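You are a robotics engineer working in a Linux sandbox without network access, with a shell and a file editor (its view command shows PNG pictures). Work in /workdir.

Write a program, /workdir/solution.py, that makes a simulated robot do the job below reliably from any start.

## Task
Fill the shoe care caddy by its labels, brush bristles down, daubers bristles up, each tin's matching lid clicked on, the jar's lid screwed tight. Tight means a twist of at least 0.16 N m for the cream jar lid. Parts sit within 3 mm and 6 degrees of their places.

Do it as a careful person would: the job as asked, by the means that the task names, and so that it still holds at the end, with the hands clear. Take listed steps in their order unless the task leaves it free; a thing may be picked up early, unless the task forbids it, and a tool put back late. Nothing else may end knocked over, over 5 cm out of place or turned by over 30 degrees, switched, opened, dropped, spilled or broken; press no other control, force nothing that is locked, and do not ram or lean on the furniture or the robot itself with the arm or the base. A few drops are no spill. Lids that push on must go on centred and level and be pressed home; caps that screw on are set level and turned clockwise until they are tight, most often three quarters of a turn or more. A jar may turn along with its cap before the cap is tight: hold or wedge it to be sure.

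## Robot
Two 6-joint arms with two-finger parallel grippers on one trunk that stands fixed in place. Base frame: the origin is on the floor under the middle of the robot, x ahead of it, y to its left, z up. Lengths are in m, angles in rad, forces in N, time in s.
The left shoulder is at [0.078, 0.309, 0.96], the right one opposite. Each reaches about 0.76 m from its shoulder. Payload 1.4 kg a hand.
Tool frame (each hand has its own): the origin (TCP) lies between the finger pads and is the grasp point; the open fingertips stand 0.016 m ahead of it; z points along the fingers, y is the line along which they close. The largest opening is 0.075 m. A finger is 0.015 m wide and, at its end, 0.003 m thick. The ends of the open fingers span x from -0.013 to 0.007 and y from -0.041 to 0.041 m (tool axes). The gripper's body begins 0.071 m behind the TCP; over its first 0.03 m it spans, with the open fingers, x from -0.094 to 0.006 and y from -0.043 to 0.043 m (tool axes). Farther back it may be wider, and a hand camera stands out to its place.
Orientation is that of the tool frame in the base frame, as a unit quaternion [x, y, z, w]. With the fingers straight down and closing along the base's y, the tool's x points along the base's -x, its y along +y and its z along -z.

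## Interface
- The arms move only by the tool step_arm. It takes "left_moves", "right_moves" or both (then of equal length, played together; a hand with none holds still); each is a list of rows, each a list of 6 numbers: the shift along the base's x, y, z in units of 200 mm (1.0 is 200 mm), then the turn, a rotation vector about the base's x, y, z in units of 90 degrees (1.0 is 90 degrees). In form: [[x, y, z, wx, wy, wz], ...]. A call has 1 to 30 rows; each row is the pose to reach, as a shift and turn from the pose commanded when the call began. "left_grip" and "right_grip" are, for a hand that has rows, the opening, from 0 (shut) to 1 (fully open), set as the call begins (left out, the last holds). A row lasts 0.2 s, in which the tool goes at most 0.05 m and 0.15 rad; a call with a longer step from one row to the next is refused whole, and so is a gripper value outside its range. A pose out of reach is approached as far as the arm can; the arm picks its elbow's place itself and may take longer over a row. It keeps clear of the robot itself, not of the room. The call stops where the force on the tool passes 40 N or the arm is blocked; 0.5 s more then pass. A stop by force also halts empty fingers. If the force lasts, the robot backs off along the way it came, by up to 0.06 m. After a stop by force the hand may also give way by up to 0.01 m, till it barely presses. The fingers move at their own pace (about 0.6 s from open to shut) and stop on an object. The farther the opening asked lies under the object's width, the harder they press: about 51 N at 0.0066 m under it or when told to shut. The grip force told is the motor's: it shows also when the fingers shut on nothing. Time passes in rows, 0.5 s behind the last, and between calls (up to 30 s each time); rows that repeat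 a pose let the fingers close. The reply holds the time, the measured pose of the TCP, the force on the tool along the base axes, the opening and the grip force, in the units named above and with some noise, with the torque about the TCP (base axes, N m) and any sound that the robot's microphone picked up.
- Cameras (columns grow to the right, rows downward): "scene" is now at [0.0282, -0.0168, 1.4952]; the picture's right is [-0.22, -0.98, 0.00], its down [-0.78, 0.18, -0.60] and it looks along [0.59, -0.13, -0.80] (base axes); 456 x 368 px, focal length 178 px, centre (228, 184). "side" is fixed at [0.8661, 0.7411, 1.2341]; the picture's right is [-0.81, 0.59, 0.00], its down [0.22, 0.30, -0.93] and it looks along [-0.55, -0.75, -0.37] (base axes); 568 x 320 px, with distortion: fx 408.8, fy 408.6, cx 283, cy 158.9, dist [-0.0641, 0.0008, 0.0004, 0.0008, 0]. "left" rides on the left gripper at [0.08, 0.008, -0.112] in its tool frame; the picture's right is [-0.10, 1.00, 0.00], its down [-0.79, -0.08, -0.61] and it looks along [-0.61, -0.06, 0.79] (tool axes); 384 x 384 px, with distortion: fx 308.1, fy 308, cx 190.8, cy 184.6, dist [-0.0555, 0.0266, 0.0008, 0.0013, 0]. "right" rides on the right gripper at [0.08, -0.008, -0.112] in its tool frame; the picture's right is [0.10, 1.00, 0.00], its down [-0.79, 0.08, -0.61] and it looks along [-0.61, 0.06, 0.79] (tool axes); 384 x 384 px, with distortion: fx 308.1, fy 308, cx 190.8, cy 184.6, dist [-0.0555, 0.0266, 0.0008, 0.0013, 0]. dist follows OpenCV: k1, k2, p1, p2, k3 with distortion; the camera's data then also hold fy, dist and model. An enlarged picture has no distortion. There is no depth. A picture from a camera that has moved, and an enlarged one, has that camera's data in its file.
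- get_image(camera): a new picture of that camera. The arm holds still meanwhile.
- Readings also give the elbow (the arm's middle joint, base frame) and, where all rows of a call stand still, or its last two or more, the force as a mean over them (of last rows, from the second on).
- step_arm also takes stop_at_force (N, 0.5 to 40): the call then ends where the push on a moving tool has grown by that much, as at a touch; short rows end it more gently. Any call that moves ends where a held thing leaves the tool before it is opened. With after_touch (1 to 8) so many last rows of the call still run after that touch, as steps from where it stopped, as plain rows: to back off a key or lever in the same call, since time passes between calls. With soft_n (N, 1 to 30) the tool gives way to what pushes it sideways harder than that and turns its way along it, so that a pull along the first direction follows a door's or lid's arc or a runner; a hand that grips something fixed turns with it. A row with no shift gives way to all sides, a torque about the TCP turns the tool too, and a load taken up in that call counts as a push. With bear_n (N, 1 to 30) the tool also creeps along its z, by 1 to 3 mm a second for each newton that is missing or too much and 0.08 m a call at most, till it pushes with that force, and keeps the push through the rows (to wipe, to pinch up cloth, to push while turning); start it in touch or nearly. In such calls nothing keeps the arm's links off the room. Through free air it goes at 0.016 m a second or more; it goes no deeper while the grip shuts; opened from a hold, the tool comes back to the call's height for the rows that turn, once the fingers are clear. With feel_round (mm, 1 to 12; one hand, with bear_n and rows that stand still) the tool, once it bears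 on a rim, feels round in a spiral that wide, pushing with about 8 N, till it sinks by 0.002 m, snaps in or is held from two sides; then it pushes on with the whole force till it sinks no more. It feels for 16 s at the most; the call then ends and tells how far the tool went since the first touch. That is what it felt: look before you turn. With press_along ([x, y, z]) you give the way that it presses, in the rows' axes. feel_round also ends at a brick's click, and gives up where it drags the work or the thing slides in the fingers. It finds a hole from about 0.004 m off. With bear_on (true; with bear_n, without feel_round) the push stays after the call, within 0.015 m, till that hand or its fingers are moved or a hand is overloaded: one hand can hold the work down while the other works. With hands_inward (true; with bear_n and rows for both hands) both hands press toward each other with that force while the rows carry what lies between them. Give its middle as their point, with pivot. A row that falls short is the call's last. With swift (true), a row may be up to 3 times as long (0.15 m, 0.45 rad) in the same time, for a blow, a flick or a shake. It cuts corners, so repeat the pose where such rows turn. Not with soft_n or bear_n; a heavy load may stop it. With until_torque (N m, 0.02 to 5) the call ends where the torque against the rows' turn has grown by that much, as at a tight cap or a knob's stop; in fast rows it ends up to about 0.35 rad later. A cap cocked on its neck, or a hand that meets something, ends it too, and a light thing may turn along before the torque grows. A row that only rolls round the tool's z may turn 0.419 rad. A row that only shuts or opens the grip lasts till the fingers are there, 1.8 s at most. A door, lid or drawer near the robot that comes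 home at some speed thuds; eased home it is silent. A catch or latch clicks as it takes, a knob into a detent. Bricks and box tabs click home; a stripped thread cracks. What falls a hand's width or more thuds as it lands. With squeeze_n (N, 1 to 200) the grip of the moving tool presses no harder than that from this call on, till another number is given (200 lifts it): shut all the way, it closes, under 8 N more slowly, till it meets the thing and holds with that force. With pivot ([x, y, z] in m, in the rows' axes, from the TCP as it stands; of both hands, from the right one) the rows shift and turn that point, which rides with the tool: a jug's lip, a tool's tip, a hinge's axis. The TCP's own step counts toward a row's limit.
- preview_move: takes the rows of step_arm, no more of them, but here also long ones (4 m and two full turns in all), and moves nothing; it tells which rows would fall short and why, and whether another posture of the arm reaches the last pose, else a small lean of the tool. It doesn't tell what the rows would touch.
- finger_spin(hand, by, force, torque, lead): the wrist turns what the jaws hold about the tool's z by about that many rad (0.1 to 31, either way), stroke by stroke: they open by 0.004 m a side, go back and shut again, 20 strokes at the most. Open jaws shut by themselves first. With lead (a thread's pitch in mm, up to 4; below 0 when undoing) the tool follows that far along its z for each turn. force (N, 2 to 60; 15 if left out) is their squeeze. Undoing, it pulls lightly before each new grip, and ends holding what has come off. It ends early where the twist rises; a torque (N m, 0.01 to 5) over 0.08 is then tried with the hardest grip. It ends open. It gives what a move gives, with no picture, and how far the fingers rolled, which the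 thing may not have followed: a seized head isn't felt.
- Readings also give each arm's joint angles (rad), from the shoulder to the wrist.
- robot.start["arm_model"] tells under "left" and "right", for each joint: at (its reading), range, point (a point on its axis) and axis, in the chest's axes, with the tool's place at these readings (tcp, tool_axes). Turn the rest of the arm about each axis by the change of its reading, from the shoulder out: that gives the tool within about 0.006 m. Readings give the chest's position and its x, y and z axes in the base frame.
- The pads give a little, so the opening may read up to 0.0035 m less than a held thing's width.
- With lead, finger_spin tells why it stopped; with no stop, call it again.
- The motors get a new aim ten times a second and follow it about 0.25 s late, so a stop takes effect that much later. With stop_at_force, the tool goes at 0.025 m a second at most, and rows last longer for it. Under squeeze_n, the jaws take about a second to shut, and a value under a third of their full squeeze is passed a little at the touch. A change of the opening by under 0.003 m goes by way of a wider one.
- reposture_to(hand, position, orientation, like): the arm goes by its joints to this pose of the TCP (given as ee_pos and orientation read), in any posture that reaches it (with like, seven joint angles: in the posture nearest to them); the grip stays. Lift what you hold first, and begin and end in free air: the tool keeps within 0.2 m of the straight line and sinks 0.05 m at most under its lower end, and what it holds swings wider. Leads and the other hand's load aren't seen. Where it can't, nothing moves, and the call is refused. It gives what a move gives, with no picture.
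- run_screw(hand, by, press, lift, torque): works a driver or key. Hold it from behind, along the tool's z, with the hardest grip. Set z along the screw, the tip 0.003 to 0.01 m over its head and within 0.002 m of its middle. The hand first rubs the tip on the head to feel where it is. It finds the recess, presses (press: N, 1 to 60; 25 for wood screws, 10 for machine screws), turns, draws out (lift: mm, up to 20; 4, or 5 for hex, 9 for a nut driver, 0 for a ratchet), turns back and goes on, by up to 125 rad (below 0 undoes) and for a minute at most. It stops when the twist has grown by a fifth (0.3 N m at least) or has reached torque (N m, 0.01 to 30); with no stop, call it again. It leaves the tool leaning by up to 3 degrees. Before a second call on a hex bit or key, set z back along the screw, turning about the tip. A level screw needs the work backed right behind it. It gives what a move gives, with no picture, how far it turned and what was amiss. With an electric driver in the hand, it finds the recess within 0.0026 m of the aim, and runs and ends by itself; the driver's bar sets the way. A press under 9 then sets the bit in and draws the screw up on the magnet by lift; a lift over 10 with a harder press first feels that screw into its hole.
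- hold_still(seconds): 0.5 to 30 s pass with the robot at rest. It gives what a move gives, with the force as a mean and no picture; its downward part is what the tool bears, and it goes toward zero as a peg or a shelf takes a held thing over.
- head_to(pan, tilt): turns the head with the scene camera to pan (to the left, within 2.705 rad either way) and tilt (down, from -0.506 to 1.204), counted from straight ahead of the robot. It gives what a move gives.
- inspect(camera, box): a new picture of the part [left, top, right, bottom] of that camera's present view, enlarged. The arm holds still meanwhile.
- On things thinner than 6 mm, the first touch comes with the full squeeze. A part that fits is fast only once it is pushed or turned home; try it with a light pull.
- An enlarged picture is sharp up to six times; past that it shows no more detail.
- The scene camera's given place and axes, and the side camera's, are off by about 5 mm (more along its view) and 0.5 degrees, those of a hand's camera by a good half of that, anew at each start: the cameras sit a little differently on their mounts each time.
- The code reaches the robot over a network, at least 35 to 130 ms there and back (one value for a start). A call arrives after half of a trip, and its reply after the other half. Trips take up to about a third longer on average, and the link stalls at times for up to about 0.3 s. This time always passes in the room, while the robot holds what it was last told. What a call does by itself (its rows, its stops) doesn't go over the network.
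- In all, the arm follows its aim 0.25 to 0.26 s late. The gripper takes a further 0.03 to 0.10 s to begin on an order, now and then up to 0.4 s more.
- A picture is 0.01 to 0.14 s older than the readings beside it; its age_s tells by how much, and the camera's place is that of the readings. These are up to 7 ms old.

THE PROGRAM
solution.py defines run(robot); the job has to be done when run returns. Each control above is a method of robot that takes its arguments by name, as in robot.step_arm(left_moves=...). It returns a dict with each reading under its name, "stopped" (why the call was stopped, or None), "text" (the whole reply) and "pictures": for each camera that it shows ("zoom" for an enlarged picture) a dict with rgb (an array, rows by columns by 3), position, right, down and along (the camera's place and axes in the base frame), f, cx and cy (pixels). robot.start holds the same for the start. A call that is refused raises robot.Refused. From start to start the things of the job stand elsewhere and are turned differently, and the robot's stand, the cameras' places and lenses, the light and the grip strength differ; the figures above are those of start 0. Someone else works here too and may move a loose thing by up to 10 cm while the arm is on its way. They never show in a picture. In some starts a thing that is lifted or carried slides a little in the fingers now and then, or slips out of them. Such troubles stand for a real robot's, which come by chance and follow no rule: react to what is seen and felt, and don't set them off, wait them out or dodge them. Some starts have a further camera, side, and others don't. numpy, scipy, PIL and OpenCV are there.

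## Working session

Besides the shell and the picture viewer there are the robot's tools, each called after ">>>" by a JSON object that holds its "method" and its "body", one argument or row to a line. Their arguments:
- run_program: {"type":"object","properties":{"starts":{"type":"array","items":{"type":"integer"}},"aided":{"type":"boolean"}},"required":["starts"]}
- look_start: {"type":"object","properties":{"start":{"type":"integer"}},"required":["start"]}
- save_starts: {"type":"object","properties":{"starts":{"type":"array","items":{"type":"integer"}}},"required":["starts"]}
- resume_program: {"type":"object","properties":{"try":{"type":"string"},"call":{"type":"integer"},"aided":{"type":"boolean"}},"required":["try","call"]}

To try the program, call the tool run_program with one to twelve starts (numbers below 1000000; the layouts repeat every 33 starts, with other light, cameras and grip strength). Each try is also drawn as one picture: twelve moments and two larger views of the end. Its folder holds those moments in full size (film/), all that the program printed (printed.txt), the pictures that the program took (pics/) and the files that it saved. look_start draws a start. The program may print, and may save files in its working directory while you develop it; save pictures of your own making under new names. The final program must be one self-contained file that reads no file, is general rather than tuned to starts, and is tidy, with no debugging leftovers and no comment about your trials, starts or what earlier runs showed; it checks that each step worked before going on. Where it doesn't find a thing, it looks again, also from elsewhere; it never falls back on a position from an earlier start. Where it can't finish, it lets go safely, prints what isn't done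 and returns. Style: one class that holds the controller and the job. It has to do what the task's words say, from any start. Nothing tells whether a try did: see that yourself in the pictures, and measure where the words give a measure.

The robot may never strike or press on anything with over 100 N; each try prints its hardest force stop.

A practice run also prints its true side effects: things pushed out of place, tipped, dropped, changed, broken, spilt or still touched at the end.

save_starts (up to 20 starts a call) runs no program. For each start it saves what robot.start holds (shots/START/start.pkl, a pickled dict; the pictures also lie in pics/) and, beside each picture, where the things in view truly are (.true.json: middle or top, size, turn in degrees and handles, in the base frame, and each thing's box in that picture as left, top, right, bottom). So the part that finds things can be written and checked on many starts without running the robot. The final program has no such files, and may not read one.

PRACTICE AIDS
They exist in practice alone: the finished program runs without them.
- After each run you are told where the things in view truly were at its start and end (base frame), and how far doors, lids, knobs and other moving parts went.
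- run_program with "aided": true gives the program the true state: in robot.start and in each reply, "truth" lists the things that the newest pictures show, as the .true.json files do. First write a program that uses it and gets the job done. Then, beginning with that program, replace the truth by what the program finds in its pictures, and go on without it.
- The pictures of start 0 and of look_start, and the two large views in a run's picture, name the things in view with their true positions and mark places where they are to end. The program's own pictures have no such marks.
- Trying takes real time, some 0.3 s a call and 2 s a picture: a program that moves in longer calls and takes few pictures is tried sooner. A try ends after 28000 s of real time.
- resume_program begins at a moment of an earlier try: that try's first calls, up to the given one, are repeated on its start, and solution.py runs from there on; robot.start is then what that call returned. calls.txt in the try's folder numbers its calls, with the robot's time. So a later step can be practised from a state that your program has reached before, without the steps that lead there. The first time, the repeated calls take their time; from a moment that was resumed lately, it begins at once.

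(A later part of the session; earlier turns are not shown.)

```bash
cd /workdir && cat src/c_vision.py src/d_survey.py
```

```text
    # ------------------------------------------------------------ pictures

    @staticmethod
    def view_of(picture, camera):
        """A picture with the pose of its camera."""
        return Record(image=picture['rgb'].astype(np.float32), camera=camera, f=picture['f'],
                      centre=np.array([picture['cx'], picture['cy']]) - 0.5, gain=np.ones(3), hand=None)

    @staticmethod
    def project(view, points):
        p = (points - view.camera[:3, 3]) @ view.camera[:3, :3]
        return p[..., :2] / np.maximum(p[..., 2:], 1e-3) * view.f + view.centre

    @staticmethod
    def sample(image, pixels):
        flat = pixels.reshape(-1, 2).astype(np.float32)
        grid = np.resize(flat, (len(flat) // 512 + 1, 512, 2))
        values = cv2.remap(image, grid, None, cv2.INTER_LINEAR, borderMode=cv2.BORDER_REPLICATE)
        return values.reshape(-1, *image.shape[2:])[:len(flat)].reshape(pixels.shape[:-1] + image.shape[2:])

    @staticmethod
    def framed(view, pixels, margin=3):
        return ((pixels > margin) & (pixels < np.array(view.image.shape[1::-1]) - 1 - margin)).all(-1)

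    @staticmethod
    def likeness(colours, paints, side):
        """How well balanced colours fit the paints with these indices, on faces that are so far upright (0 to 1)."""
        def hue(c):
            c = c + 0.08 * c.sum(-1, keepdims=True) + 6
            return np.log(c[..., ::2] / c[..., 1:2])

        side = np.asarray(side, float)
        seen, wanted = hue(colours) - side[..., None] * SIDE_HUE, hue(TYPICAL[paints])
        share = np.clip((seen * wanted).sum(-1) / ((wanted ** 2).sum(-1) + 1e-6), 0.8 - 0.15 * side, 1.2)
        miss = norm(seen - share[..., None] * wanted) / (0.06 + 0.06 * side + 0.12 * norm(wanted))
        shade = (colours.sum(-1) + 1) / TYPICAL[paints].sum(-1) / (1 - side * (1 - SIDE_SHADE))
        off = np.log(np.clip(shade, DARKEST[paints] + 1e-6, BRIGHTEST[paints]) / shade) / 0.2
        return np.where(np.asarray(paints) > 0, np.exp(-0.5 * (miss ** 2 + off ** 2)), 1.0)

    def any_likeness(self, colours, paints):
        return np.maximum(self.likeness(colours, paints, 0), self.likeness(colours, paints, 1))

    def visible(self, view, points, solids=(), fixtures=True):
        """Which points the view shows, past the gripper, the caddy and the given (shape, pose) solids."""
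        pixels = self.project(view, points)
        shown = self.framed(view, pixels)
        if view.hand:
            cover = self.sample(view.hand.mask, pixels)
            outside = abs(apply(inv(view.hand.tool), points)[:, 1]) > view.hand.opening / 2 - 0.5 * MM
            shown &= (cover < 1.5) & ~((cover > 0) & outside)
        steps = np.array([1.5, 3, 5, 8, 12, 17, 23, 30, 39, 50, 63, 78, 96, 118]) * MM
        rays = points[shown, None] + unit(view.camera[:3, 3] - points[shown])[:, None] * steps[:, None]
        depth = box_distance(rays, FIXTURES) if fixtures else np.ones(rays.shape[:2])
        for shape, T in solids:
            depth = np.minimum(depth, shape_distance(shape, T, rays))
        shown[shown] = depth.min(1, initial=1.0) > -0.25 * MM
        return shown

    def edge_candidates(self, view, edges, axes, spread, reach):
        """The steps in colour across each expected edge, and how a motion about the axes shifts that edge."""
        pixels = self.project(view, edges.points)
        along = unit(self.project(view, edges.points + 1e-4 * edges.tangents) - pixels)
        across = along[:, ::-1] * [1, -1]
        across *= np.sign(((self.project(view, edges.points + 1e-4 * edges.outward) - pixels) * across)
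                          .sum(1))[:, None]
        nudges = axes @ pose(*np.split(spread.T * 0.01, 2, 1)) @ inv(axes)
        jacobian = ((self.project(view, apply(nudges, edges.points)) - pixels) * across).sum(-1).T * 100
        width = np.clip(reach * np.median(norm(jacobian)), 3.5, 90)
        pitch = 0.5 if width < 12 else 1.0
        offsets = np.arange(-round(width / pitch) - 8, round(width / pitch) + 9) * pitch
        line = pixels[:, None] + offsets[:, None] * across[:, None]
        profile = sum(self.sample(view.image, line + k * along[:, None]) for k in (-1, 0, 1)) * view.gain / 3
        n = round(1 / pitch)
        step = np.roll(profile, -n, 1) - np.roll(profile, n, 1)
        size = norm(step)
        before, after = np.roll(size, 1, 1), np.roll(size, -1, 1)
        peak = (size >= before) & (size > after) & (size > 7) & (abs(offsets) <= width) & self.framed(view, line)
        contrast = size / (norm(profile) + 60)
        strength = np.where(peak, contrast / (contrast + 0.12), 0)
        row = np.arange(len(pixels))[:, None]
        best = np.argsort(-strength, 1)[:, :10]
        place = offsets + 0.5 * pitch * (after - before) / np.maximum(2 * size - before - after, 1e-6)

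        inner, outer = edges.paints[:, :1], edges.paints[:, 1:]
        agrees = (unit(step[row, best]) * unit(TYPICAL[outer] - TYPICAL[inner])).sum(-1)
        fits_in = self.any_likeness(profile[row, np.maximum(best - 3 * n, 0)], inner)
        beyond = profile[row, np.minimum(best + 3 * n, len(offsets) - 1)]
        fits_out = np.where(outer > 0, self.any_likeness(beyond, outer), 1 - self.any_likeness(beyond, inner))
        polarity = np.where(outer > 0, np.clip(agrees * 2, 0, 1), 1.0)
        polarity = np.where(inner == PAINTS.index('pocket'), np.maximum(polarity, 0.5), polarity)
        strength = strength[row, best] * (0.25 + 0.75 * fits_in) * (0.5 + 0.5 * fits_out) * polarity
        return Record(jacobian=jacobian, places=place[row, best], strength=strength, width=np.full(len(pixels), width))

    def align(self, views, edges_in, axes, spread):
        """Finds the small motion about the axes that lays expected edges on those in the pictures.

        edges_in(view, motion) gives the visible edges after a motion; spread is a root of the motion's
        covariance. The result holds the motion, its six numbers, their covariance and the share of edges met.
        """
        x = np.zeros(6)
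        fit = Record(motion=np.eye(4), step=x, covariance=spread @ spread.T, support=0.0, count=0)
        for reach, tries in ((2.5, 48), (0.8, 16), (0.0, 1), (0.0, 1)):
            seen = [(view, edges_in(view, fit.motion)) for view in views]
            seen = [self.edge_candidates(view, edges, axes, spread, reach)
                    for view, edges in seen if len(edges.points)]
            if not seen:
                break
            found = joined(seen)
            J, n = found.jacobian, len(found.width)
            worth = min(1.0, 40 / n)
            steps = self.random.normal(size=(tries, 6)) * reach / 2.2 * (np.arange(tries) > 0)[:, None]
            widest = max(found.width.max() / 6, 1.0)
            for scale in np.geomspace(widest, max(widest / 3, 0.6), 7):
                miss = found.places - (steps @ J.T)[..., None]
                pull = found.strength * np.exp(-0.5 * (miss / scale) ** 2)
                total = pull.sum(-1)
                weight = pull / (total[..., None] + 0.15) * worth / (0.6 * scale) ** 2
                information = (J.T * weight.sum(-1)[:, None]) @ J
                push = (weight * miss).sum(-1) @ J - (x + steps)
                steps += np.linalg.solve(information + np.eye(6), push[..., None])[..., 0]
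            best = np.argmax(worth * np.log1p(total / 0.15).sum(1) - 0.5 * ((x + steps) ** 2).sum(1))
            x = x + steps[best]
            fit = Record(motion=axes @ pose(*np.split(spread @ x, 2)) @ inv(axes), step=spread @ x,
                         covariance=spread @ np.linalg.solve(information[best] + np.eye(6), spread.T),
                         support=float(np.mean(total[best] / (total[best] + 0.15))), count=n)
        return fit

    def fit_shape(self, views, shape, T, sigma, axes=None, others=(), fixtures=True):
        """Refines the pose of a solid; sigma (mm, degrees) is about the axes, or else about its middle."""
        def edges_in(view, motion):
            edges = outline(shape, motion @ T, view.camera[:3, 3])
            return picked(edges, self.visible(view, edges.points, [(shape, motion @ T), *others], fixtures))

        if axes is None:
            axes = pose(middle(shape, T))
        spread = np.diag(np.array(sigma) * np.repeat([MM, DEG], 3))
        if shape.round:
            own = axes[:3, :3].T @ T[:3, 2]
            spread[3:] -= np.outer(own, own) @ spread[3:]
        fit = self.align(views, edges_in, axes, spread)
        fit.pose = fit.motion @ T
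        return fit

    def colour_fit(self, view, shape, T, others=()):
        """How well the solid's paints show where expected, less how far they spill past its outline."""
        eye = view.camera[:3, 3]
        solids = [(shape, T), *others]
        points = apply(T, shape.skin.points)
        normals = shape.skin.normals @ T[:3, :3].T
        facing = (normals * unit(eye - points)).sum(1)
        shown = (facing > 0.15) & self.visible(view, points, solids)
        edges = outline(shape, T, eye)
        edges = picked(edges, (edges.paints[:, 1] == 0) & self.visible(view, edges.points, solids))
        if shown.sum() < 12 or len(edges.points) < 6:
            return 0.0
        paints = shape.skin.paints[shown]
        fits = self.likeness(self.sample(view.image, self.project(view, points[shown])) * view.gain, paints,
                             np.clip(1.2 - 1.4 * normals[shown, 2], 0, 1))
        weight = TRUST[paints] * facing[shown] / np.sqrt(np.bincount(paints, facing[shown])[paints])
        beyond = self.sample(view.image, self.project(view, edges.points + 4 * MM * unit(edges.outward)))
        spill = self.likeness(beyond * view.gain, edges.paints[:, 0], 0)
        return float(np.average(fits, weights=weight) - 0.4 * spill.mean())

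    def print_fit(self, view, T, others=()):
        """How well the block's print shows on its top, and on no other face."""
        score = 0.0
        for index, face in enumerate(T @ BLOCK_FACES):
            line, blank = (apply(face, np.array([(x, y, 0) for x in range(-12, 13) for y in ys]) * MM)
                           for ys in ((-2, -1, 0, 1, 2), (-7.5, 7.5)))
            if (face[:3, 2] @ unit(view.camera[:3, 3] - face[:3, 3]) > 0.2
                    and self.visible(view, np.vstack([line, blank]), others).mean() > 0.9):
                dark, light = (self.sample(view.image, self.project(view, p)).mean() for p in (line, blank))
                ink = np.clip((0.96 - dark / light) / 0.1, 0, 1)
                score += ink - 0.6 if index == 0 else -ink
        return score

    def balance(self, view, gain):
        """Scales the view's colours so that the board has its own; keeps the given gain if it is out of sight."""
        grid = np.mgrid[BOARD[0] + 0.01:BOARD[1]:0.012, BOARD[2] + 0.01:BOARD[3]:0.012, :1].reshape(3, -1).T
        grid = grid[(ground_height(grid) < MM) & self.visible(view, grid)]
        red, green, blue = colours = self.sample(view.image, self.project(view, grid)).T
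        board = (green > red) & (green < 1.35 * red) & (green > 1.08 * blue) & (green < 1.7 * blue) & (green > 60)
        view.gain = TYPICAL[PAINTS.index('board')] / np.median(colours[:, board], 1) if board.sum() > 12 else gain

    def label_contrast(self, view, motions):
        """How much brighter than their surroundings the labels look after each motion of the caddy."""
        light = np.log(cv2.GaussianBlur(view.image[..., 2], (0, 0), 1.5) + 15)
        labels = picked(LABELS, slice(None, None, 3))
        inside, outside = (self.project(view, apply(motions, labels.points + step * MM * labels.outward))
                           for step in (-3.5, 4.5))
        contrast = np.clip(self.sample(light, inside) - self.sample(light, outside), -0.5, 0.7)
        shown = self.framed(view, inside) & self.framed(view, outside)
        return (contrast * shown).sum(-1)

    def fit_landmarks(self, view, axes, spread, guess=np.eye(4)):
        """The motion from where the view expects the caddy and the board to where it shows them."""
        def edges_in(seen_from, motion):
            edges = carried(motion @ guess, marks)
            return picked(edges, self.framed(seen_from, self.project(seen_from, edges.points)))

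        from_guess = Record(**{**vars(view), 'camera': inv(guess) @ view.camera})
        marks = picked(LANDMARKS, self.visible(from_guess, LANDMARKS.points, self.solids()))
        fit = self.align([view], edges_in, axes, spread)
        fit.motion = fit.motion @ guess
        return fit

    # ------------------------------------------------------------ finding things

    def zoom(self, camera, lens, pixels, most=6.0):
        """An enlarged picture of the camera that just takes in these pixels of its plain view."""
        size = np.array(lens['rgb'].shape[1::-1], float)
        low, high = pixels.min(0), pixels.max(0)
        half = size / 2 * np.clip(((high - low) / size).max(), 1 / most, 1)
        centre = np.clip((low + high) / 2, half, size - half)
        box = np.r_[centre - half, centre + half].round().astype(int).tolist()
        return self.call('inspect', camera=camera, box=box)['pictures']['zoom']

    def scene_view(self, points, tiles=1):
        """One view of these points through the head camera, joined from enlarged pictures side by side."""
        pixels = self.project(self.view_of(self.scene.lens, self.scene.camera), points)
        (left, top), (right, bottom) = pixels.min(0), pixels.max(0)
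        cuts = np.linspace(left, right, tiles + 1)
        parts = [self.view_of(self.zoom('scene', self.scene.lens, np.array([(a - 2, top), (b + 2, bottom)])),
                              self.scene.camera) for a, b in zip(cuts, cuts[1:])]
        for view in parts:
            self.balance(view, self.scene.gain)
            self.scene.gain = view.gain
        if tiles == 1:
            return view
        size = np.array(view.image.shape[1::-1])
        low = np.min([-p.centre * view.f / p.f for p in parts], 0)
        high = np.max([(size - 1 - p.centre) * view.f / p.f for p in parts], 0)
        grid = np.stack(np.meshgrid(np.arange(low[0], high[0]), np.arange(low[1], high[1])), -1)
        spots = [grid * p.f / view.f + p.centre for p in parts]
        nearest = np.argmax([np.minimum(s, size - 1 - s).min(-1) for s in spots], 0)
        image = np.choose(nearest[..., None], [self.sample(p.image, s) * p.gain for p, s in zip(parts, spots)])
        return Record(**{**vars(view), 'image': image.astype(np.float32), 'centre': -low, 'gain': np.ones(3)})

    def find_caddy(self):
        """Finds the caddy by its labels and makes its frame that of the job."""
        for pan in (0.0, -0.5, 0.5):
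            self.call('head_to', pan=pan, tilt=1.0)
            lens = self.call('get_image', camera='scene')['pictures']['scene']
            camera = frame(lens['position'], lens['right'], lens['down'], lens['along'])
            self.scene = Record(lens=lens, camera=camera, gain=np.ones(3), first=None)
            view = self.scene_view(apply(spin(Z, pan), np.array(rectangle(0.2, 0.7, -0.42, 0.3, BOARD_HEIGHT))))
            places = apply(spin(Z, pan), np.mgrid[0.28:0.66:0.005, -0.32:0.22:0.005, :1].reshape(3, -1).T)
            guesses = []
            for yaw in np.arange(-24, 25, 4) * DEG:
                tries = pose(places + BOARD_HEIGHT * Z, (pan + yaw) * Z)
                contrast = self.label_contrast(view, tries)
                guesses.append((contrast.max(), tries[contrast.argmax()]))
            caddy = max(guesses, key=lambda guess: guess[0])[1]
            view.camera = inv(caddy) @ camera
            self.balance(view, view.gain)
            fit = self.fit_landmarks(view, np.eye(4), np.diag([4 * MM, 4 * MM, 12 * MM, 0.4 * DEG, 0.4 * DEG, 2 * DEG]))
            if fit.support > 0.35:
                caddy = caddy @ fit.motion
                self.scene.camera = inv(caddy) @ camera
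                self.base = inv(pose(caddy[:3, 3], np.arctan2(caddy[1, 0], caddy[0, 0]) * Z))
                return True
        return False

    def overview(self):
        """A sharp view of the whole work area through the head camera."""
        corners = np.array(rectangle(*WORK_AREA[:5]) + rectangle(*WORK_AREA[:4], WORK_AREA[5]))
        view = self.scene_view(corners, tiles=3)
        fit = self.fit_landmarks(view, np.eye(4), np.diag([1.5 * MM, 1.5 * MM, 5 * MM] + [0.3 * DEG] * 3))
        if fit.support > 0.3:
            view.camera = self.scene.camera = inv(fit.motion) @ view.camera
        return self.compared(view)

    def compared(self, view):
        """Marks in an overview what looks different from the first one."""
        first = self.scene.first = self.scene.first or view
        grid = np.stack(np.meshgrid(*map(np.arange, view.image.shape[1::-1])), -1)
        before = self.sample(first.image, (grid - view.centre) * first.f / view.f + first.centre) * first.gain
        now, before = (cv2.GaussianBlur(image.astype(np.float32), (0, 0), 1.2) for image in (view.image * view.gain, before))
        view.changed = cv2.blur(np.clip(norm(now - before) / (norm(before) + 60) / 0.06 - 1, 0, 1), (9, 9))
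        return view

    def unlikeliness(self, view, part, middles):
        """How unlikely the part is at these places: on the caddy, or once handled anywhere, where nothing has changed."""
        changed = 1.0 if view.hand else self.sample(view.changed, self.project(view, middles))
        return (0.2 * (ground_height(middles) > MM) + 0.25 * (part.moves > 0)) * (1 - changed)

    def paint_maps(self, view):
        colours = cv2.GaussianBlur(view.image, (0, 0), 0.8) * view.gain
        wanted = np.unique(np.concatenate([p.shape.paints for p in self.parts]))
        return {paint: self.likeness(colours, paint, 0.3).astype(np.float32) for paint in wanted}

    def likely_places(self, view, maps, shape, others):
        """The free places of the work area near which the view shows the rarest of the solid's main paints."""
        places = np.mgrid[WORK_AREA[0]:WORK_AREA[1]:0.006, WORK_AREA[2]:WORK_AREA[3]:0.006, :1].reshape(3, -1).T
        middles = places + (ground_height(places) + shape.half.min() / 2)[:, None] * Z
        pixels = self.project(view, middles + (shape.height - shape.half.min()) / 2 * Z)
        free = self.framed(view, pixels) & (box_distance(places, KEEP_OUT) > 0.005)
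        for other, T in others:
            free &= shape_distance(other, T, middles) > 0
        shares = np.bincount(shape.skin.paints, (1 + shape.skin.normals[:, 2]) ** 2)
        main = min(np.nonzero(shares > 0.15 * shares.sum())[0], key=lambda paint: self.sample(maps[paint], pixels).mean())
        reach = int(max(*2 * shape.half, shape.height) * view.f / (view.camera[2, 3] + 0.1))
        near = cv2.dilate(cv2.blur(maps[main], (5, 5)), np.ones((reach, reach)))
        return places[free & (self.sample(near, pixels) > 0.3)]

    def guesses(self, view, maps, part, turns, places, effort):
        """The likeliest few poses, by colour alone, of a part that rests at one of the places."""
        shape, found = part.shape, []
        for turn in turns:
            origins = places + Z * (ground_height(places) - apply(turn, shape.hull)[:, 2].min())[:, None]
            scores = -self.unlikeliness(view, part, origins)
            for group in np.array_split(np.argsort(origins[:, 1]), 4):
                eye = view.camera[:3, 3] - origins[group].mean(0)
                skin = picked(shape.skin, slice(None, None, 3))
                points = apply(turn, skin.points)
                shown = ((skin.normals @ turn[:3, :3].T * unit(eye - points)).sum(1) > 0.25)
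                edges = picked(outline(shape, turn, eye), slice(None, None, 3))
                edges = picked(edges, edges.paints[:, 1] == 0)
                for spots, paints, weight in (
                        (points[shown], skin.paints[shown], 1.0),
                        (edges.points + 7 * MM * unit(edges.outward), edges.paints[:, 0], -0.5)):
                    shares = TRUST * np.sqrt(np.bincount(paints, minlength=len(PAINTS)))
                    for paint in np.unique(paints):
                        pixels = self.project(view, origins[group, None] + spots[paints == paint])
                        hits = self.sample(maps[paint], pixels) * self.framed(view, pixels)
                        scores[group] += weight * hits.mean(1) * shares[paint] / shares.sum()
            for _ in range(2 * effort + (len(turns) == 1)):
                best = scores.argmax()
                found.append((scores[best], pose(origins[best]) @ turn))
                scores[norm(origins - origins[best]) < 0.025] = -1
        return [T for score, T in sorted(found, key=lambda guess: -guess[0])[:effort * (3 + len(turns) // 3)]
                if score > 0.12]

    def judged(self, view, part, T, sigma, others=()):
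        """A refined pose of the part, with a merit from its edges and its colours."""
        fit = self.fit_shape([view], part.shape, T, sigma, others=others)
        fit.part = part
        fit.merit = fit.support + self.colour_fit(view, part.shape, fit.pose, others) if fit.count > 12 else 0.0
        fit.merit -= ODDNESS[part.kind][round(slope(fit.pose) / (90 * DEG))]
        if not self.berths_near(part, fit.pose):
            sunk = -ground_distance(apply(fit.pose, part.shape.skin.points)).min()
            fit.merit -= np.clip(sunk / 0.02 - 0.1, 0, 0.6)
        if part.kind == 'block':
            fit.merit += 0.3 * self.print_fit(view, fit.pose, others)
        return fit

    def at_rest(self, view, part, T, spread, others):
        """Fits of the part lying flat on each level that the line of sight meets near this pose."""
        shape, fits = part.shape, []
        sight = middle(shape, T) - view.camera[:3, 3]
        guesses = pose(np.arange(-44, 48, 4)[:, None] * MM * sight / sight[2]) @ T
        starts = np.array([resting(shape, guess) for guess in guesses])
        misses = abs(middle(shape, starts) - middle(shape, guesses))[:, 2]
        while not fits or misses.min() < 4 * MM:
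            start = starts[misses.argmin()]
            misses[abs(starts[:, 2, 3] - start[2, 3]) < 4 * MM] = np.inf
            near = self.fit_shape([view], shape, start, (spread, spread, 1, 1.5, 1.5, 2 * spread), others=others)
            for flat in [resting(shape, near.pose), start][:2 - alike(near.pose, start, 2 * MM, 5 * DEG)]:
                fits.append(self.judged(view, part, flat, (1, 1, 0.3, 0.6, 0.6, 2), others))
        return fits

    def aslant(self, view, part, T, spread, others):
        """A fit of the part in any attitude, where the line of sight first brings it to rest on something."""
        shape = part.shape
        T = self.fit_shape([view], shape, T, (spread, spread, spread, 5, 5, 2 * spread), others=others).pose
        sight = middle(shape, T) - view.camera[:3, 3]
        for heights in (np.arange(40, -40, -8), np.arange(8, -1, -1)) * (not self.berths_near(part, T)):
            slid = pose(heights[:, None] * MM * sight / sight[2]) @ T
            T = slid[np.argmax(contacts(shape, slid, others)[1].min(1) < 0)]
        fit = self.judged(view, part, T, (1, 1, 1, 2, 2, 2), others)
        fit.merit -= min(0.04 + wobble(shape, fit.pose, others) / 0.025, 0.15)
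        return fit

    def berths(self, part):
        """The part's seat, and for a dauber the stands too."""
        stands = [pose((x * MM, y * MM, 0)) for x, y in STANDS if part.kind == 'dauber']
        return stands + [self.seat_of(part)] * (part.on is None or part.on.done)

    def berths_near(self, part, T):
        return [berth for berth in self.berths(part) if norm(middle(part.shape, berth) - middle(part.shape, T)) < 0.015]

    def in_berth(self, view, part, T, others):
        fit = self.judged(view, part, T, (0.8, 0.8, 1.0 if part.on else 0.4, 1, 1, 1), others)
        fit.merit += 0.1
        return fit

    def located(self, view, part, T, spread, others=()):
        """The best fit of a part near this pose: in a berth, flat on the ground, or aslant."""
        fits = [self.in_berth(view, part, turned_like(part.shape, berth, T), others)
                for berth in self.berths_near(part, T)]
        on_caddy = part.moves and not fits and ground_height(apply(T, part.shape.hull)).max() > MM
        fits += self.at_rest(view, part, T, spread, others)
        fits += [self.aslant(view, part, start, spread, others) for start in [T, *tippings(part.shape, T, on_caddy)]]
        best = max(fits, key=lambda fit: fit.merit)
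        for other in lookalikes(part, best.pose):
            for fit in [*self.at_rest(view, part, other, spread, others), self.aslant(view, part, other, spread, others)]:
                fit.merit -= 0.03
                fits.append(fit)
        return max(fits, key=lambda fit: fit.merit)

    def sightings(self, view, maps, part, others, effort):
        """Poses at which the view may show the part, each with its merit."""
        found = [self.in_berth(view, part, T, others) for T in self.berths(part)]
        if part.done:
            found[-1].merit += 0.3
        elif part.last is not None:
            found.append(self.judged(view, part, part.last, [0.7] * 6, others))
            found[-1].merit += 0.3
        places = self.likely_places(view, maps, part.shape, others)
        rough = []
        for turns in resting_turns(part.shape) * (len(places) > 4):
            for T in self.guesses(view, maps, part, turns, places, effort):
                rough.append(self.judged(view, part, T, (4, 4, 1.5, 3, 3, 8), others))
                away = unit((T[:3, 3] - view.camera[:3, 3]) * (1, 1, 0))
                rough += [self.judged(view, part, pose(step * MM * away) @ T, (2, 2, 0.5, 1, 1, 3), others)
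                          for step in (0, -7, 7)[:(2 * effort - 1) * (len(turns) == 1)]]
        tried = []
        for fit in sorted(rough, key=lambda fit: -fit.merit):
            centre = middle(part.shape, fit.pose)
            if len(tried) < 4 * effort and sum(norm(centre - other) < 0.02 for other in tried) <= effort:
                tried.append(centre)
                found.append(self.located(view, part, fit.pose, 3, others))
                found[-1].merit -= self.unlikeliness(view, part, apply(found[-1].pose, part.shape.skin.points)).mean()
        return found

    def find_parts(self, view, wanted):
        """Gives each wanted part the best pose that the view offers and no likelier part claims."""
        maps = self.paint_maps(view) if wanted else None
        for part in wanted:
            part.last, part.pose = part.pose, None
        for effort, enough in ((1, 1.25), (2, 0.8)):
            found = [fit for part in wanted if part.pose is None
                     for fit in self.sightings(view, maps, part, self.solids(), effort)]
            for fit in sorted(found, key=lambda fit: -fit.merit):
                part = fit.part
                skin = apply(fit.pose, part.shape.skin.points)
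                if part.pose is None and fit.merit > enough and all(
                        np.mean(shape_distance(shape, T, skin) < -MM) < 0.04 for shape, T in self.solids(part.on)):
                    part.pose = fit.pose

    def survey(self):
        """Parks the arms, checks that each part is where it was, and looks for those that are not."""
        self.park()
        view = self.overview()
        shown = [part for part in self.parts if not any(p.on is part and self.seated(p, 2) for p in self.parts)]
        doubtful = [part for part in shown if part.pose is None
                    or self.judged(view, part, part.pose, [0.7] * 6, self.solids(part)).merit < 1.1]
        self.find_parts(view, doubtful)
        for part in doubtful:
            if part.done and part.pose is None:
                part.pose = self.seat_of(part)
            self.take_stock(part)

    def take_stock(self, part):
        """A part is done once the hand has felt it go home and a picture shows it there."""
        part.done = part.placed and self.seated(part)
        if part.done:
            part.pose = self.seat_of(part)

    def search(self):
        """Looks over the table through the hand cameras for the parts that the head camera does not show."""
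        for x, y in [(x, y) for y in (0.3, -0.3, 0.1, -0.1, 0.47, -0.47) for x in (-0.1, 0.09)]:
            missing = [part for part in self.parts if part.pose is None]
            arm = self.arms[y < 0]
            if missing and self.face(arm, np.array([x, y, 0]), 0.16):
                self.find_parts(self.look(arm), missing)
```

```bash
cd /workdir && cat src/e_arm.py
```

```text
    # ------------------------------------------------------------ the arms

    def new_arm(self, name, side):
        start = self.robot.start
        stand = pose((0.06, 0.3 * side, 0.96))
        lens = start['pictures'][name]
        right, along = np.array([-0.0975 * side, 0.9952, 0]), np.array([-0.609, -0.0597 * side, 0.791])
        q = np.delete(start[f'{name}_joint angles'], 2)
        return Record(name=name, side=side, stand=stand, q=q, aim=stand @ links(side, q)[-1],
                      lead=np.tile(FRICTION_LEAD, (2, 1)), kick=np.tile(KICK_THRESHOLD, (2, 1)), sag=SAG.copy(),
                      slack=np.zeros(6),
                      error=ERROR_MEAN.copy(), covariance=np.diag(ERROR_SPREAD ** 2), seen_at=q,
                      lens=lens, mount=frame((0.08, 0.0078 * side, -0.1116), right, np.cross(along, right), along),
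                      gain=np.ones(3), opening=start[f'{name}_grip_width'], force=np.zeros(3), moment=np.zeros(3),
                      held=None, hold=None, taken=None, drag=np.inf)

    def call(self, control, **arguments):
        """Uses one of the robot's controls and takes in the readings that come back."""
        self.reply = reply = getattr(self.robot, control)(**arguments)
        self.sounds += str(reply.get('heard') or '')
        for arm in self.arms:
            if f'{arm.name}_ee_pos' in reply:
                q = self.read_motors(arm, reply)
                arm.slack = self.slack_at(arm, q)
                arm.q, arm.opening = q, reply[f'{arm.name}_grip_width']
                arm.force, arm.moment = (np.array(reply[f'{arm.name}_{key}']) for key in ('wrist_force', 'moment'))
        return reply

    @staticmethod
    def read_motors(arm, reply):
        """Motor angles, refined beyond their rounding by the finer reading of the tool's pose."""
        q = np.delete(reply[f'{arm.name}_joint angles'], 2)
        read = pose(reply[f'{arm.name}_ee_pos'], Rotation.from_quat(reply[f'{arm.name}_orientation']).as_rotvec())
        rounding = np.repeat([0.1 * MM, 0.11 * DEG], 3)
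        miss = gap(arm.stand @ links(arm.side, q)[-1], read) / rounding
        J = jacobian(arm.side, q, np.eye(4)).T / rounding
        return q + np.linalg.solve(J @ J.T + np.eye(6) / (0.1 * DEG) ** 2, J @ miss)

    @staticmethod
    def slack_at(arm, q):
        """On which side of its play each gear will lie once the motor has gone to q."""
        return np.clip(arm.slack - (q - arm.q) / PLAY, -1, 1)

    def links_at(self, arm, q, error=None):
        """Where the arm's links truly are at motor angles q."""
        e = arm.error if error is None else error
        angles = q + e[..., :6] + e[..., 6:12] * (q - JOINT_MIDDLE) + e[..., 12:18] * self.slack_at(arm, q)
        stand = self.base @ arm.stand @ pose(e[..., 18:21], e[..., 21:24])
        chain = [stand @ link for link in links(arm.side, angles)]
        chain[-1] = moved(chain[-1], e[..., 24:] * self.nearness(arm, q)[..., None])
        return chain

    @staticmethod
    def nearness(arm, q):
        return np.exp(-norm(q - arm.seen_at) / 0.4)

    def tool_at(self, arm, q=None):
        return self.links_at(arm, arm.q if q is None else q)[-1]

    def motors_for(self, arm, tool):
        """Motor angles that truly bring the tool to these poses; NaN where out of reach."""
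        e = arm.error
        stand = inv(self.base @ arm.stand @ pose(e[18:21], e[21:24]))
        rest = np.zeros(6)
        for _ in range(2):
            angles = joints(arm.side, stand @ moved(tool, -rest))
            q = (angles - e[:6] + e[6:12] * JOINT_MIDDLE) / (1 + e[6:12])
            way = q - (arm.q + e[12:18] * arm.slack)
            q = np.where(abs(way) < 0.02 * DEG, arm.q, q + e[12:18] * np.sign(way))
            rest = e[24:] * np.nan_to_num(self.nearness(arm, q))[..., None]
        return q

    def reaches(self, arm, tool):
        return joint_room(self.motors_for(arm, tool)) > -0.03

    def run_rows(self, arm, aims, **options):
        """Leads the motors through a list of aims, in rows that the robot accepts; tells whether all were run."""
        aims = np.array(aims)
        if not np.isfinite(aims).all():
            return False
        aims = np.clip(aims - arm.sag, JOINT_LOW - 0.035, JOINT_HIGH + 0.035)
        poses = np.array([arm.aim, *arm.stand @ links(arm.side, aims)[-1]])
        steps = gap(poses[:-1], poses[1:])
        cuts = np.maximum(norm(steps[:, :3]) / 0.046, norm(steps[:, 3:]) / 0.14).astype(int) + 1
        poses = np.array([moved(poses[k], steps[k] * (i + 1) / n) for k, n in enumerate(cuts) for i in range(n)])
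        for first in range(0, len(poses), 30):
            chunk = poses[first:first + 30]
            rows = gap(arm.aim, chunk) / np.repeat([0.2, np.pi / 2], 3)
            arm.aim = chunk[-1]
            if not self.step(arm, rows.tolist(), **options):
                return False
        return True

    def step(self, arm, rows, **options):
        """Plays rows on one arm; tells whether they ran to their end."""
        reply = self.call('step_arm', **{f'{arm.name}_moves': rows}, **options)
        if reply['stopped'] or any('out of reach' in key for key in reply):
            self.reset_aim(arm)
            return False
        return True

    def reset_aim(self, arm):
        """Commands the pose at which the arm stands, after a call that has left its aim elsewhere."""
        for away in (0.0, 0.005, 0.015, 0.03):
            arm.aim = pose((away, 0, away)) @ arm.stand @ links(arm.side, arm.q)[-1]
            try:
                self.call('reposture_to', hand=arm.name, position=arm.aim[:3, 3].tolist(),
                          orientation=Rotation.from_matrix(arm.aim[:3, :3]).as_quat().tolist(),
                          like=np.insert(arm.q, 2, 0).tolist())
                return
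            except self.robot.Refused:
                arm.aim = arm.stand @ links(arm.side, arm.q)[-1]

    def glide(self, arm, path, rest=2, free=True, **options):
        """Follows a path of motor angles, each aim ahead by the joint's friction; learns that in free moves."""
        path, start = np.array(path), arm.q
        steps = np.diff(np.vstack([start, path]), axis=0)
        heading = np.sign(steps) * (abs(steps).sum(0) > 0.03 * DEG)
        aims = path + heading * np.where(heading > 0, arm.lead[1], arm.lead[0]) * burden(path)
        done = self.run_rows(arm, [*aims, *[aims[-1]] * rest, path[-1]], **options)
        if done and free and rest:
            for j in np.nonzero(abs(steps[-3:].sum(0)) > 0.4 * DEG)[0]:
                way = int(heading[-1, j] > 0)
                short = heading[-1, j] * (path[-1, j] - arm.q[j]) / burden(arm.q)[j]
                arm.lead[way, j] = np.clip(arm.lead[way, j] + 0.3 * short, 0.3 * FRICTION_LEAD[j], 2 * FRICTION_LEAD[j])
        return done

    def kick(self, arm, step):
        """Moves the motors by small steps, with a kick too brief for them to stick and slip."""
        start, way, each = arm.q, (step > 0).astype(int), np.arange(6)
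        size = arm.kick[way, each] * burden(start) + abs(step) / KICK_SHARE / (1 + abs(step) / (3 * DEG))
        if not self.run_rows(arm, [start + np.sign(step) * size, start + step]):
            return False
        gone = arm.q - start
        short = np.clip((abs(step) - np.sign(step) * gone) / KICK_SHARE, -0.7 * DEG, 0.7 * DEG)
        short += 0.1 * DEG * (abs(gone) < 0.04 * DEG) * (step != 0)
        arm.kick[way, each] = np.clip(arm.kick[way, each] + 0.3 * short / burden(start), 0.5 * KICK_THRESHOLD,
                                      1.6 * KICK_THRESHOLD)
        slipped = gone * (step == 0) * (abs(gone) > 0.12 * DEG)
        arm.sag = np.clip(arm.sag + 0.8 * slipped - 0.12 * np.sign(step) * short, -FRICTION_LEAD, 1.5 * FRICTION_LEAD)
        return True

    def straight(self, arm, goal, pace=0.012):
        """Motor angles along a straight line to the tool pose, as far as the arm can follow it."""
        start = self.tool_at(arm)
        step = gap(start, goal)
        count = int(max(norm(step[:3]) / pace, norm(step[3:]) / (5 * pace))) + 1
        path = self.motors_for(arm, moved(start, step * np.arange(1, count + 1)[:, None] / count))
        reached = joint_room(path) > -0.03
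        path, reached = path[reached.argmax():], reached[reached.argmax():]
        return path[np.logical_and.accumulate(reached)] if reached[0] else arm.q[None]

    def settle(self, arm, goal, tolerance, hold=pose(NIP), along=Z, tries=10):
        """Brings a frame on the tool to a nearby pose in free air; tells the miss in units of the tolerance.

        The tolerance (mm, degrees) is sideways of the direction along, in height, in tilt and in yaw.
        """
        side, height, tilt, yaw = tolerance
        weights = np.eye(6)
        weights[:2, 2] = -along[:2] / along[2]
        weights /= np.array([side * MM, side * MM, height * MM, tilt * DEG, tilt * DEG, yaw * DEG])[:, None]
        axes = np.kron(np.eye(2), self.base[:3, :3])
        free, learnt, misses = True, (arm.kick.copy(), arm.sag.copy()), []
        if not self.reaches(arm, goal @ inv(hold)):
            tries = min(tries, 2)
        for attempt in range(tries + 1):
            miss = weights @ gap(self.tool_at(arm) @ hold, goal)
            worst = max(norm(miss[:2]), abs(miss[2]), norm(miss[3:5]) / 1.3, abs(miss[5]))
            misses.append(worst)
            if worst < 1 or attempt == tries or not free or attempt > 2 and min(misses[-3:]) > max(4, 0.8 * misses[-4]):
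                if worst > 2:
                    arm.kick, arm.sag = learnt
                return worst
            J = weights @ axes @ jacobian(arm.side, arm.q, hold)
            levers, chosen = norm(J.T), J * JOINT_CHOICES[:, None]
            steps = np.linalg.solve(chosen.swapaxes(1, 2) @ chosen + np.diag((0.1 * levers) ** 2 + 1e-3),
                                    (miss @ chosen)[..., None])[..., 0]
            scatter = (KICK_SCATTER * JOINT_CHOICES + 0.1 * abs(steps)) * levers
            step = steps[np.argmin(norm(miss - steps @ J.T) ** 2 + (0.3 + 0.1 * attempt) * norm(scatter) ** 2)]
            if max(norm(miss[3:5]) / 1.3, abs(miss[5])) > 1:
                step = np.linalg.lstsq(J, miss, rcond=1e-3)[0]
            if abs(step).max() > 1.3 * DEG:
                free = self.glide(arm, self.straight(arm, goal @ inv(hold)))
            else:
                free = self.kick(arm, step + (step != 0) * arm.error[12:18] * (np.sign(step) + arm.slack))

    def bear(self, arm, poses, force):
        """Leads the held part through poses at which it is in touch, while it presses down with a force."""
        path = self.motors_for(arm, poses @ inv(arm.hold))
        push = np.array([-force * jacobian(arm.side, q, arm.hold)[2] for q in path]) / STIFFNESS
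        heading = np.sign(np.diff(np.vstack([arm.q, path]), axis=0)) * (abs(path[-1] - arm.q) > 0.3 * DEG)
        aims = path + push + heading * arm.lead.mean(0) * burden(path)
        return self.run_rows(arm, [*aims, aims[-1], aims[-1]])

    def grip(self, arm, opening, rows=3):
        self.step(arm, [[0] * 6] * rows, **{f'{arm.name}_grip': float(np.clip(opening / FULL_OPENING, 0, 1))})

    # ------------------------------------------------------------ the hand cameras

    def gripper_mask(self, arm, view):
        """Marks the pixels that the fingers (1) and the gripper's body (2) cover."""
        seen_from_tool = Record(**{**vars(view), 'camera': arm.mount})
        finger = np.array(FINGER_OUTLINE + [(-66, 0, -70), (7, 0, -70), (7, 25, -70)]) * MM + arm.opening / 2 * Y
        body = np.array([(8, y, z) for y in (-80, 80) for z in (-54, -100)]) * MM
        mask = np.zeros(view.image.shape[:2], np.uint8)
        for value, corners in ((1, finger), (1, finger * (1, -1, 1)), (2, body)):
            pixels = np.clip(self.project(seen_from_tool, corners), -4000, 4000).round().astype(np.int32)
            cv2.fillConvexPoly(mask, cv2.convexHull(pixels), value)
        return cv2.dilate(mask, np.ones((5, 5))).astype(np.float32)

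    def hand_view(self, arm, around=None):
        """A picture through the hand camera, whole or enlarged round some points."""
        plain = self.view_of(arm.lens, self.tool_at(arm) @ arm.mount)
        pixels = np.array([(0, 0), plain.image.shape[1::-1]]) if around is None else self.project(plain, around)
        picture = self.zoom(arm.name, arm.lens, pixels, most=3.0)
        view = self.view_of(picture, self.tool_at(arm) @ arm.mount)
        view.hand = Record(mask=self.gripper_mask(arm, view), tool=self.tool_at(arm), opening=arm.opening)
        self.balance(view, arm.gain)
        arm.gain = view.gain
        return view

    def fit_mount(self, arm, views):
        """Finds the hand camera's true place on the gripper from the outlines of the fingers."""
        sides = []
        for side in (-1, 1):
            corners = (np.array(FINGER_OUTLINE) + arm.opening / MM / 2 * Y) * (1, side, 1)
            sides += [contour(corners[:3], ('black', 'any'), False, 2.5, side * X),
                      contour(corners[2:], ('black', 'any'), False, 2.5, -Y)]
            sides[-1].outward = np.cross(sides[-1].tangents, Y)
            sides[-2].outward = np.tile(side * Y, (len(sides[-2].points), 1))
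        edges = joined(sides)
        views = [Record(**{**vars(view), 'camera': arm.mount}) for view in views]
        fit = self.align(views, lambda _, motion: carried(motion, edges), arm.mount,
                         np.diag([2 * MM, 2 * MM, 4 * MM] + [0.3 * DEG] * 3))
        if fit.support > 0.2:
            arm.mount = inv(fit.motion) @ arm.mount
        return fit

    def calibrate(self, arm, view):
        """Learns the arm's errors from where its camera sees the caddy and the board."""
        fade = np.r_[np.ones(24), [self.nearness(arm, arm.q)] * 6]
        arm.error, arm.seen_at = arm.error * fade, arm.q
        arm.covariance = arm.covariance * np.outer(fade, fade) + np.diag((1 - fade ** 2) * ERROR_SPREAD ** 2)

        def linearised(error):
            tools = self.links_at(arm, arm.q, error + np.vstack([np.zeros(30), 1e-5 * np.eye(30)]))[-1]
            J = gap(tools[0], tools[1:]).T / 1e-5
            noise = np.diag(np.repeat([0.15 * MM, 0.05 * DEG], 3) ** 2)
            return tools[0], J, J @ arm.covariance @ J.T + noise

        tool, J, covariance = linearised(arm.error)
        view.camera, view.hand.tool = tool @ arm.mount, tool
        axes, spread = pose(tool[:3, 3]), np.linalg.cholesky(covariance)
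        if np.trace(covariance[:3, :3]) < (7 * MM) ** 2 or self.visible(view, LABELS.points).sum() < 70:
            fit = self.fit_landmarks(view, axes, spread)
        else:
            tries = axes @ pose(*np.split(self.random.normal(size=(30000, 6)) @ spread.T, 2, 1)) @ inv(axes)
            near = np.diag([3 * MM, 3 * MM, 8 * MM] + [1.5 * DEG] * 3)
            fit = max((self.fit_landmarks(view, axes, near, guess)
                       for guess in tries[np.argsort(-self.label_contrast(view, tries))[:6]]),
                      key=lambda fit: fit.support * fit.count)
        if fit.support < 0.4 or fit.count < 12:
            return fit
        seen, error = inv(fit.motion) @ tool, arm.error
        for _ in range(3):
            tool, J, covariance = linearised(error)
            gain = arm.covariance @ J.T @ np.linalg.inv(covariance)
            error = arm.error + gain @ (gap(tool, seen) + J @ (error - arm.error))
        arm.error = error
        arm.covariance = arm.covariance - gain @ (covariance - fit.covariance) @ gain.T
        view.camera, view.hand.tool = seen @ arm.mount, seen
        return fit
```

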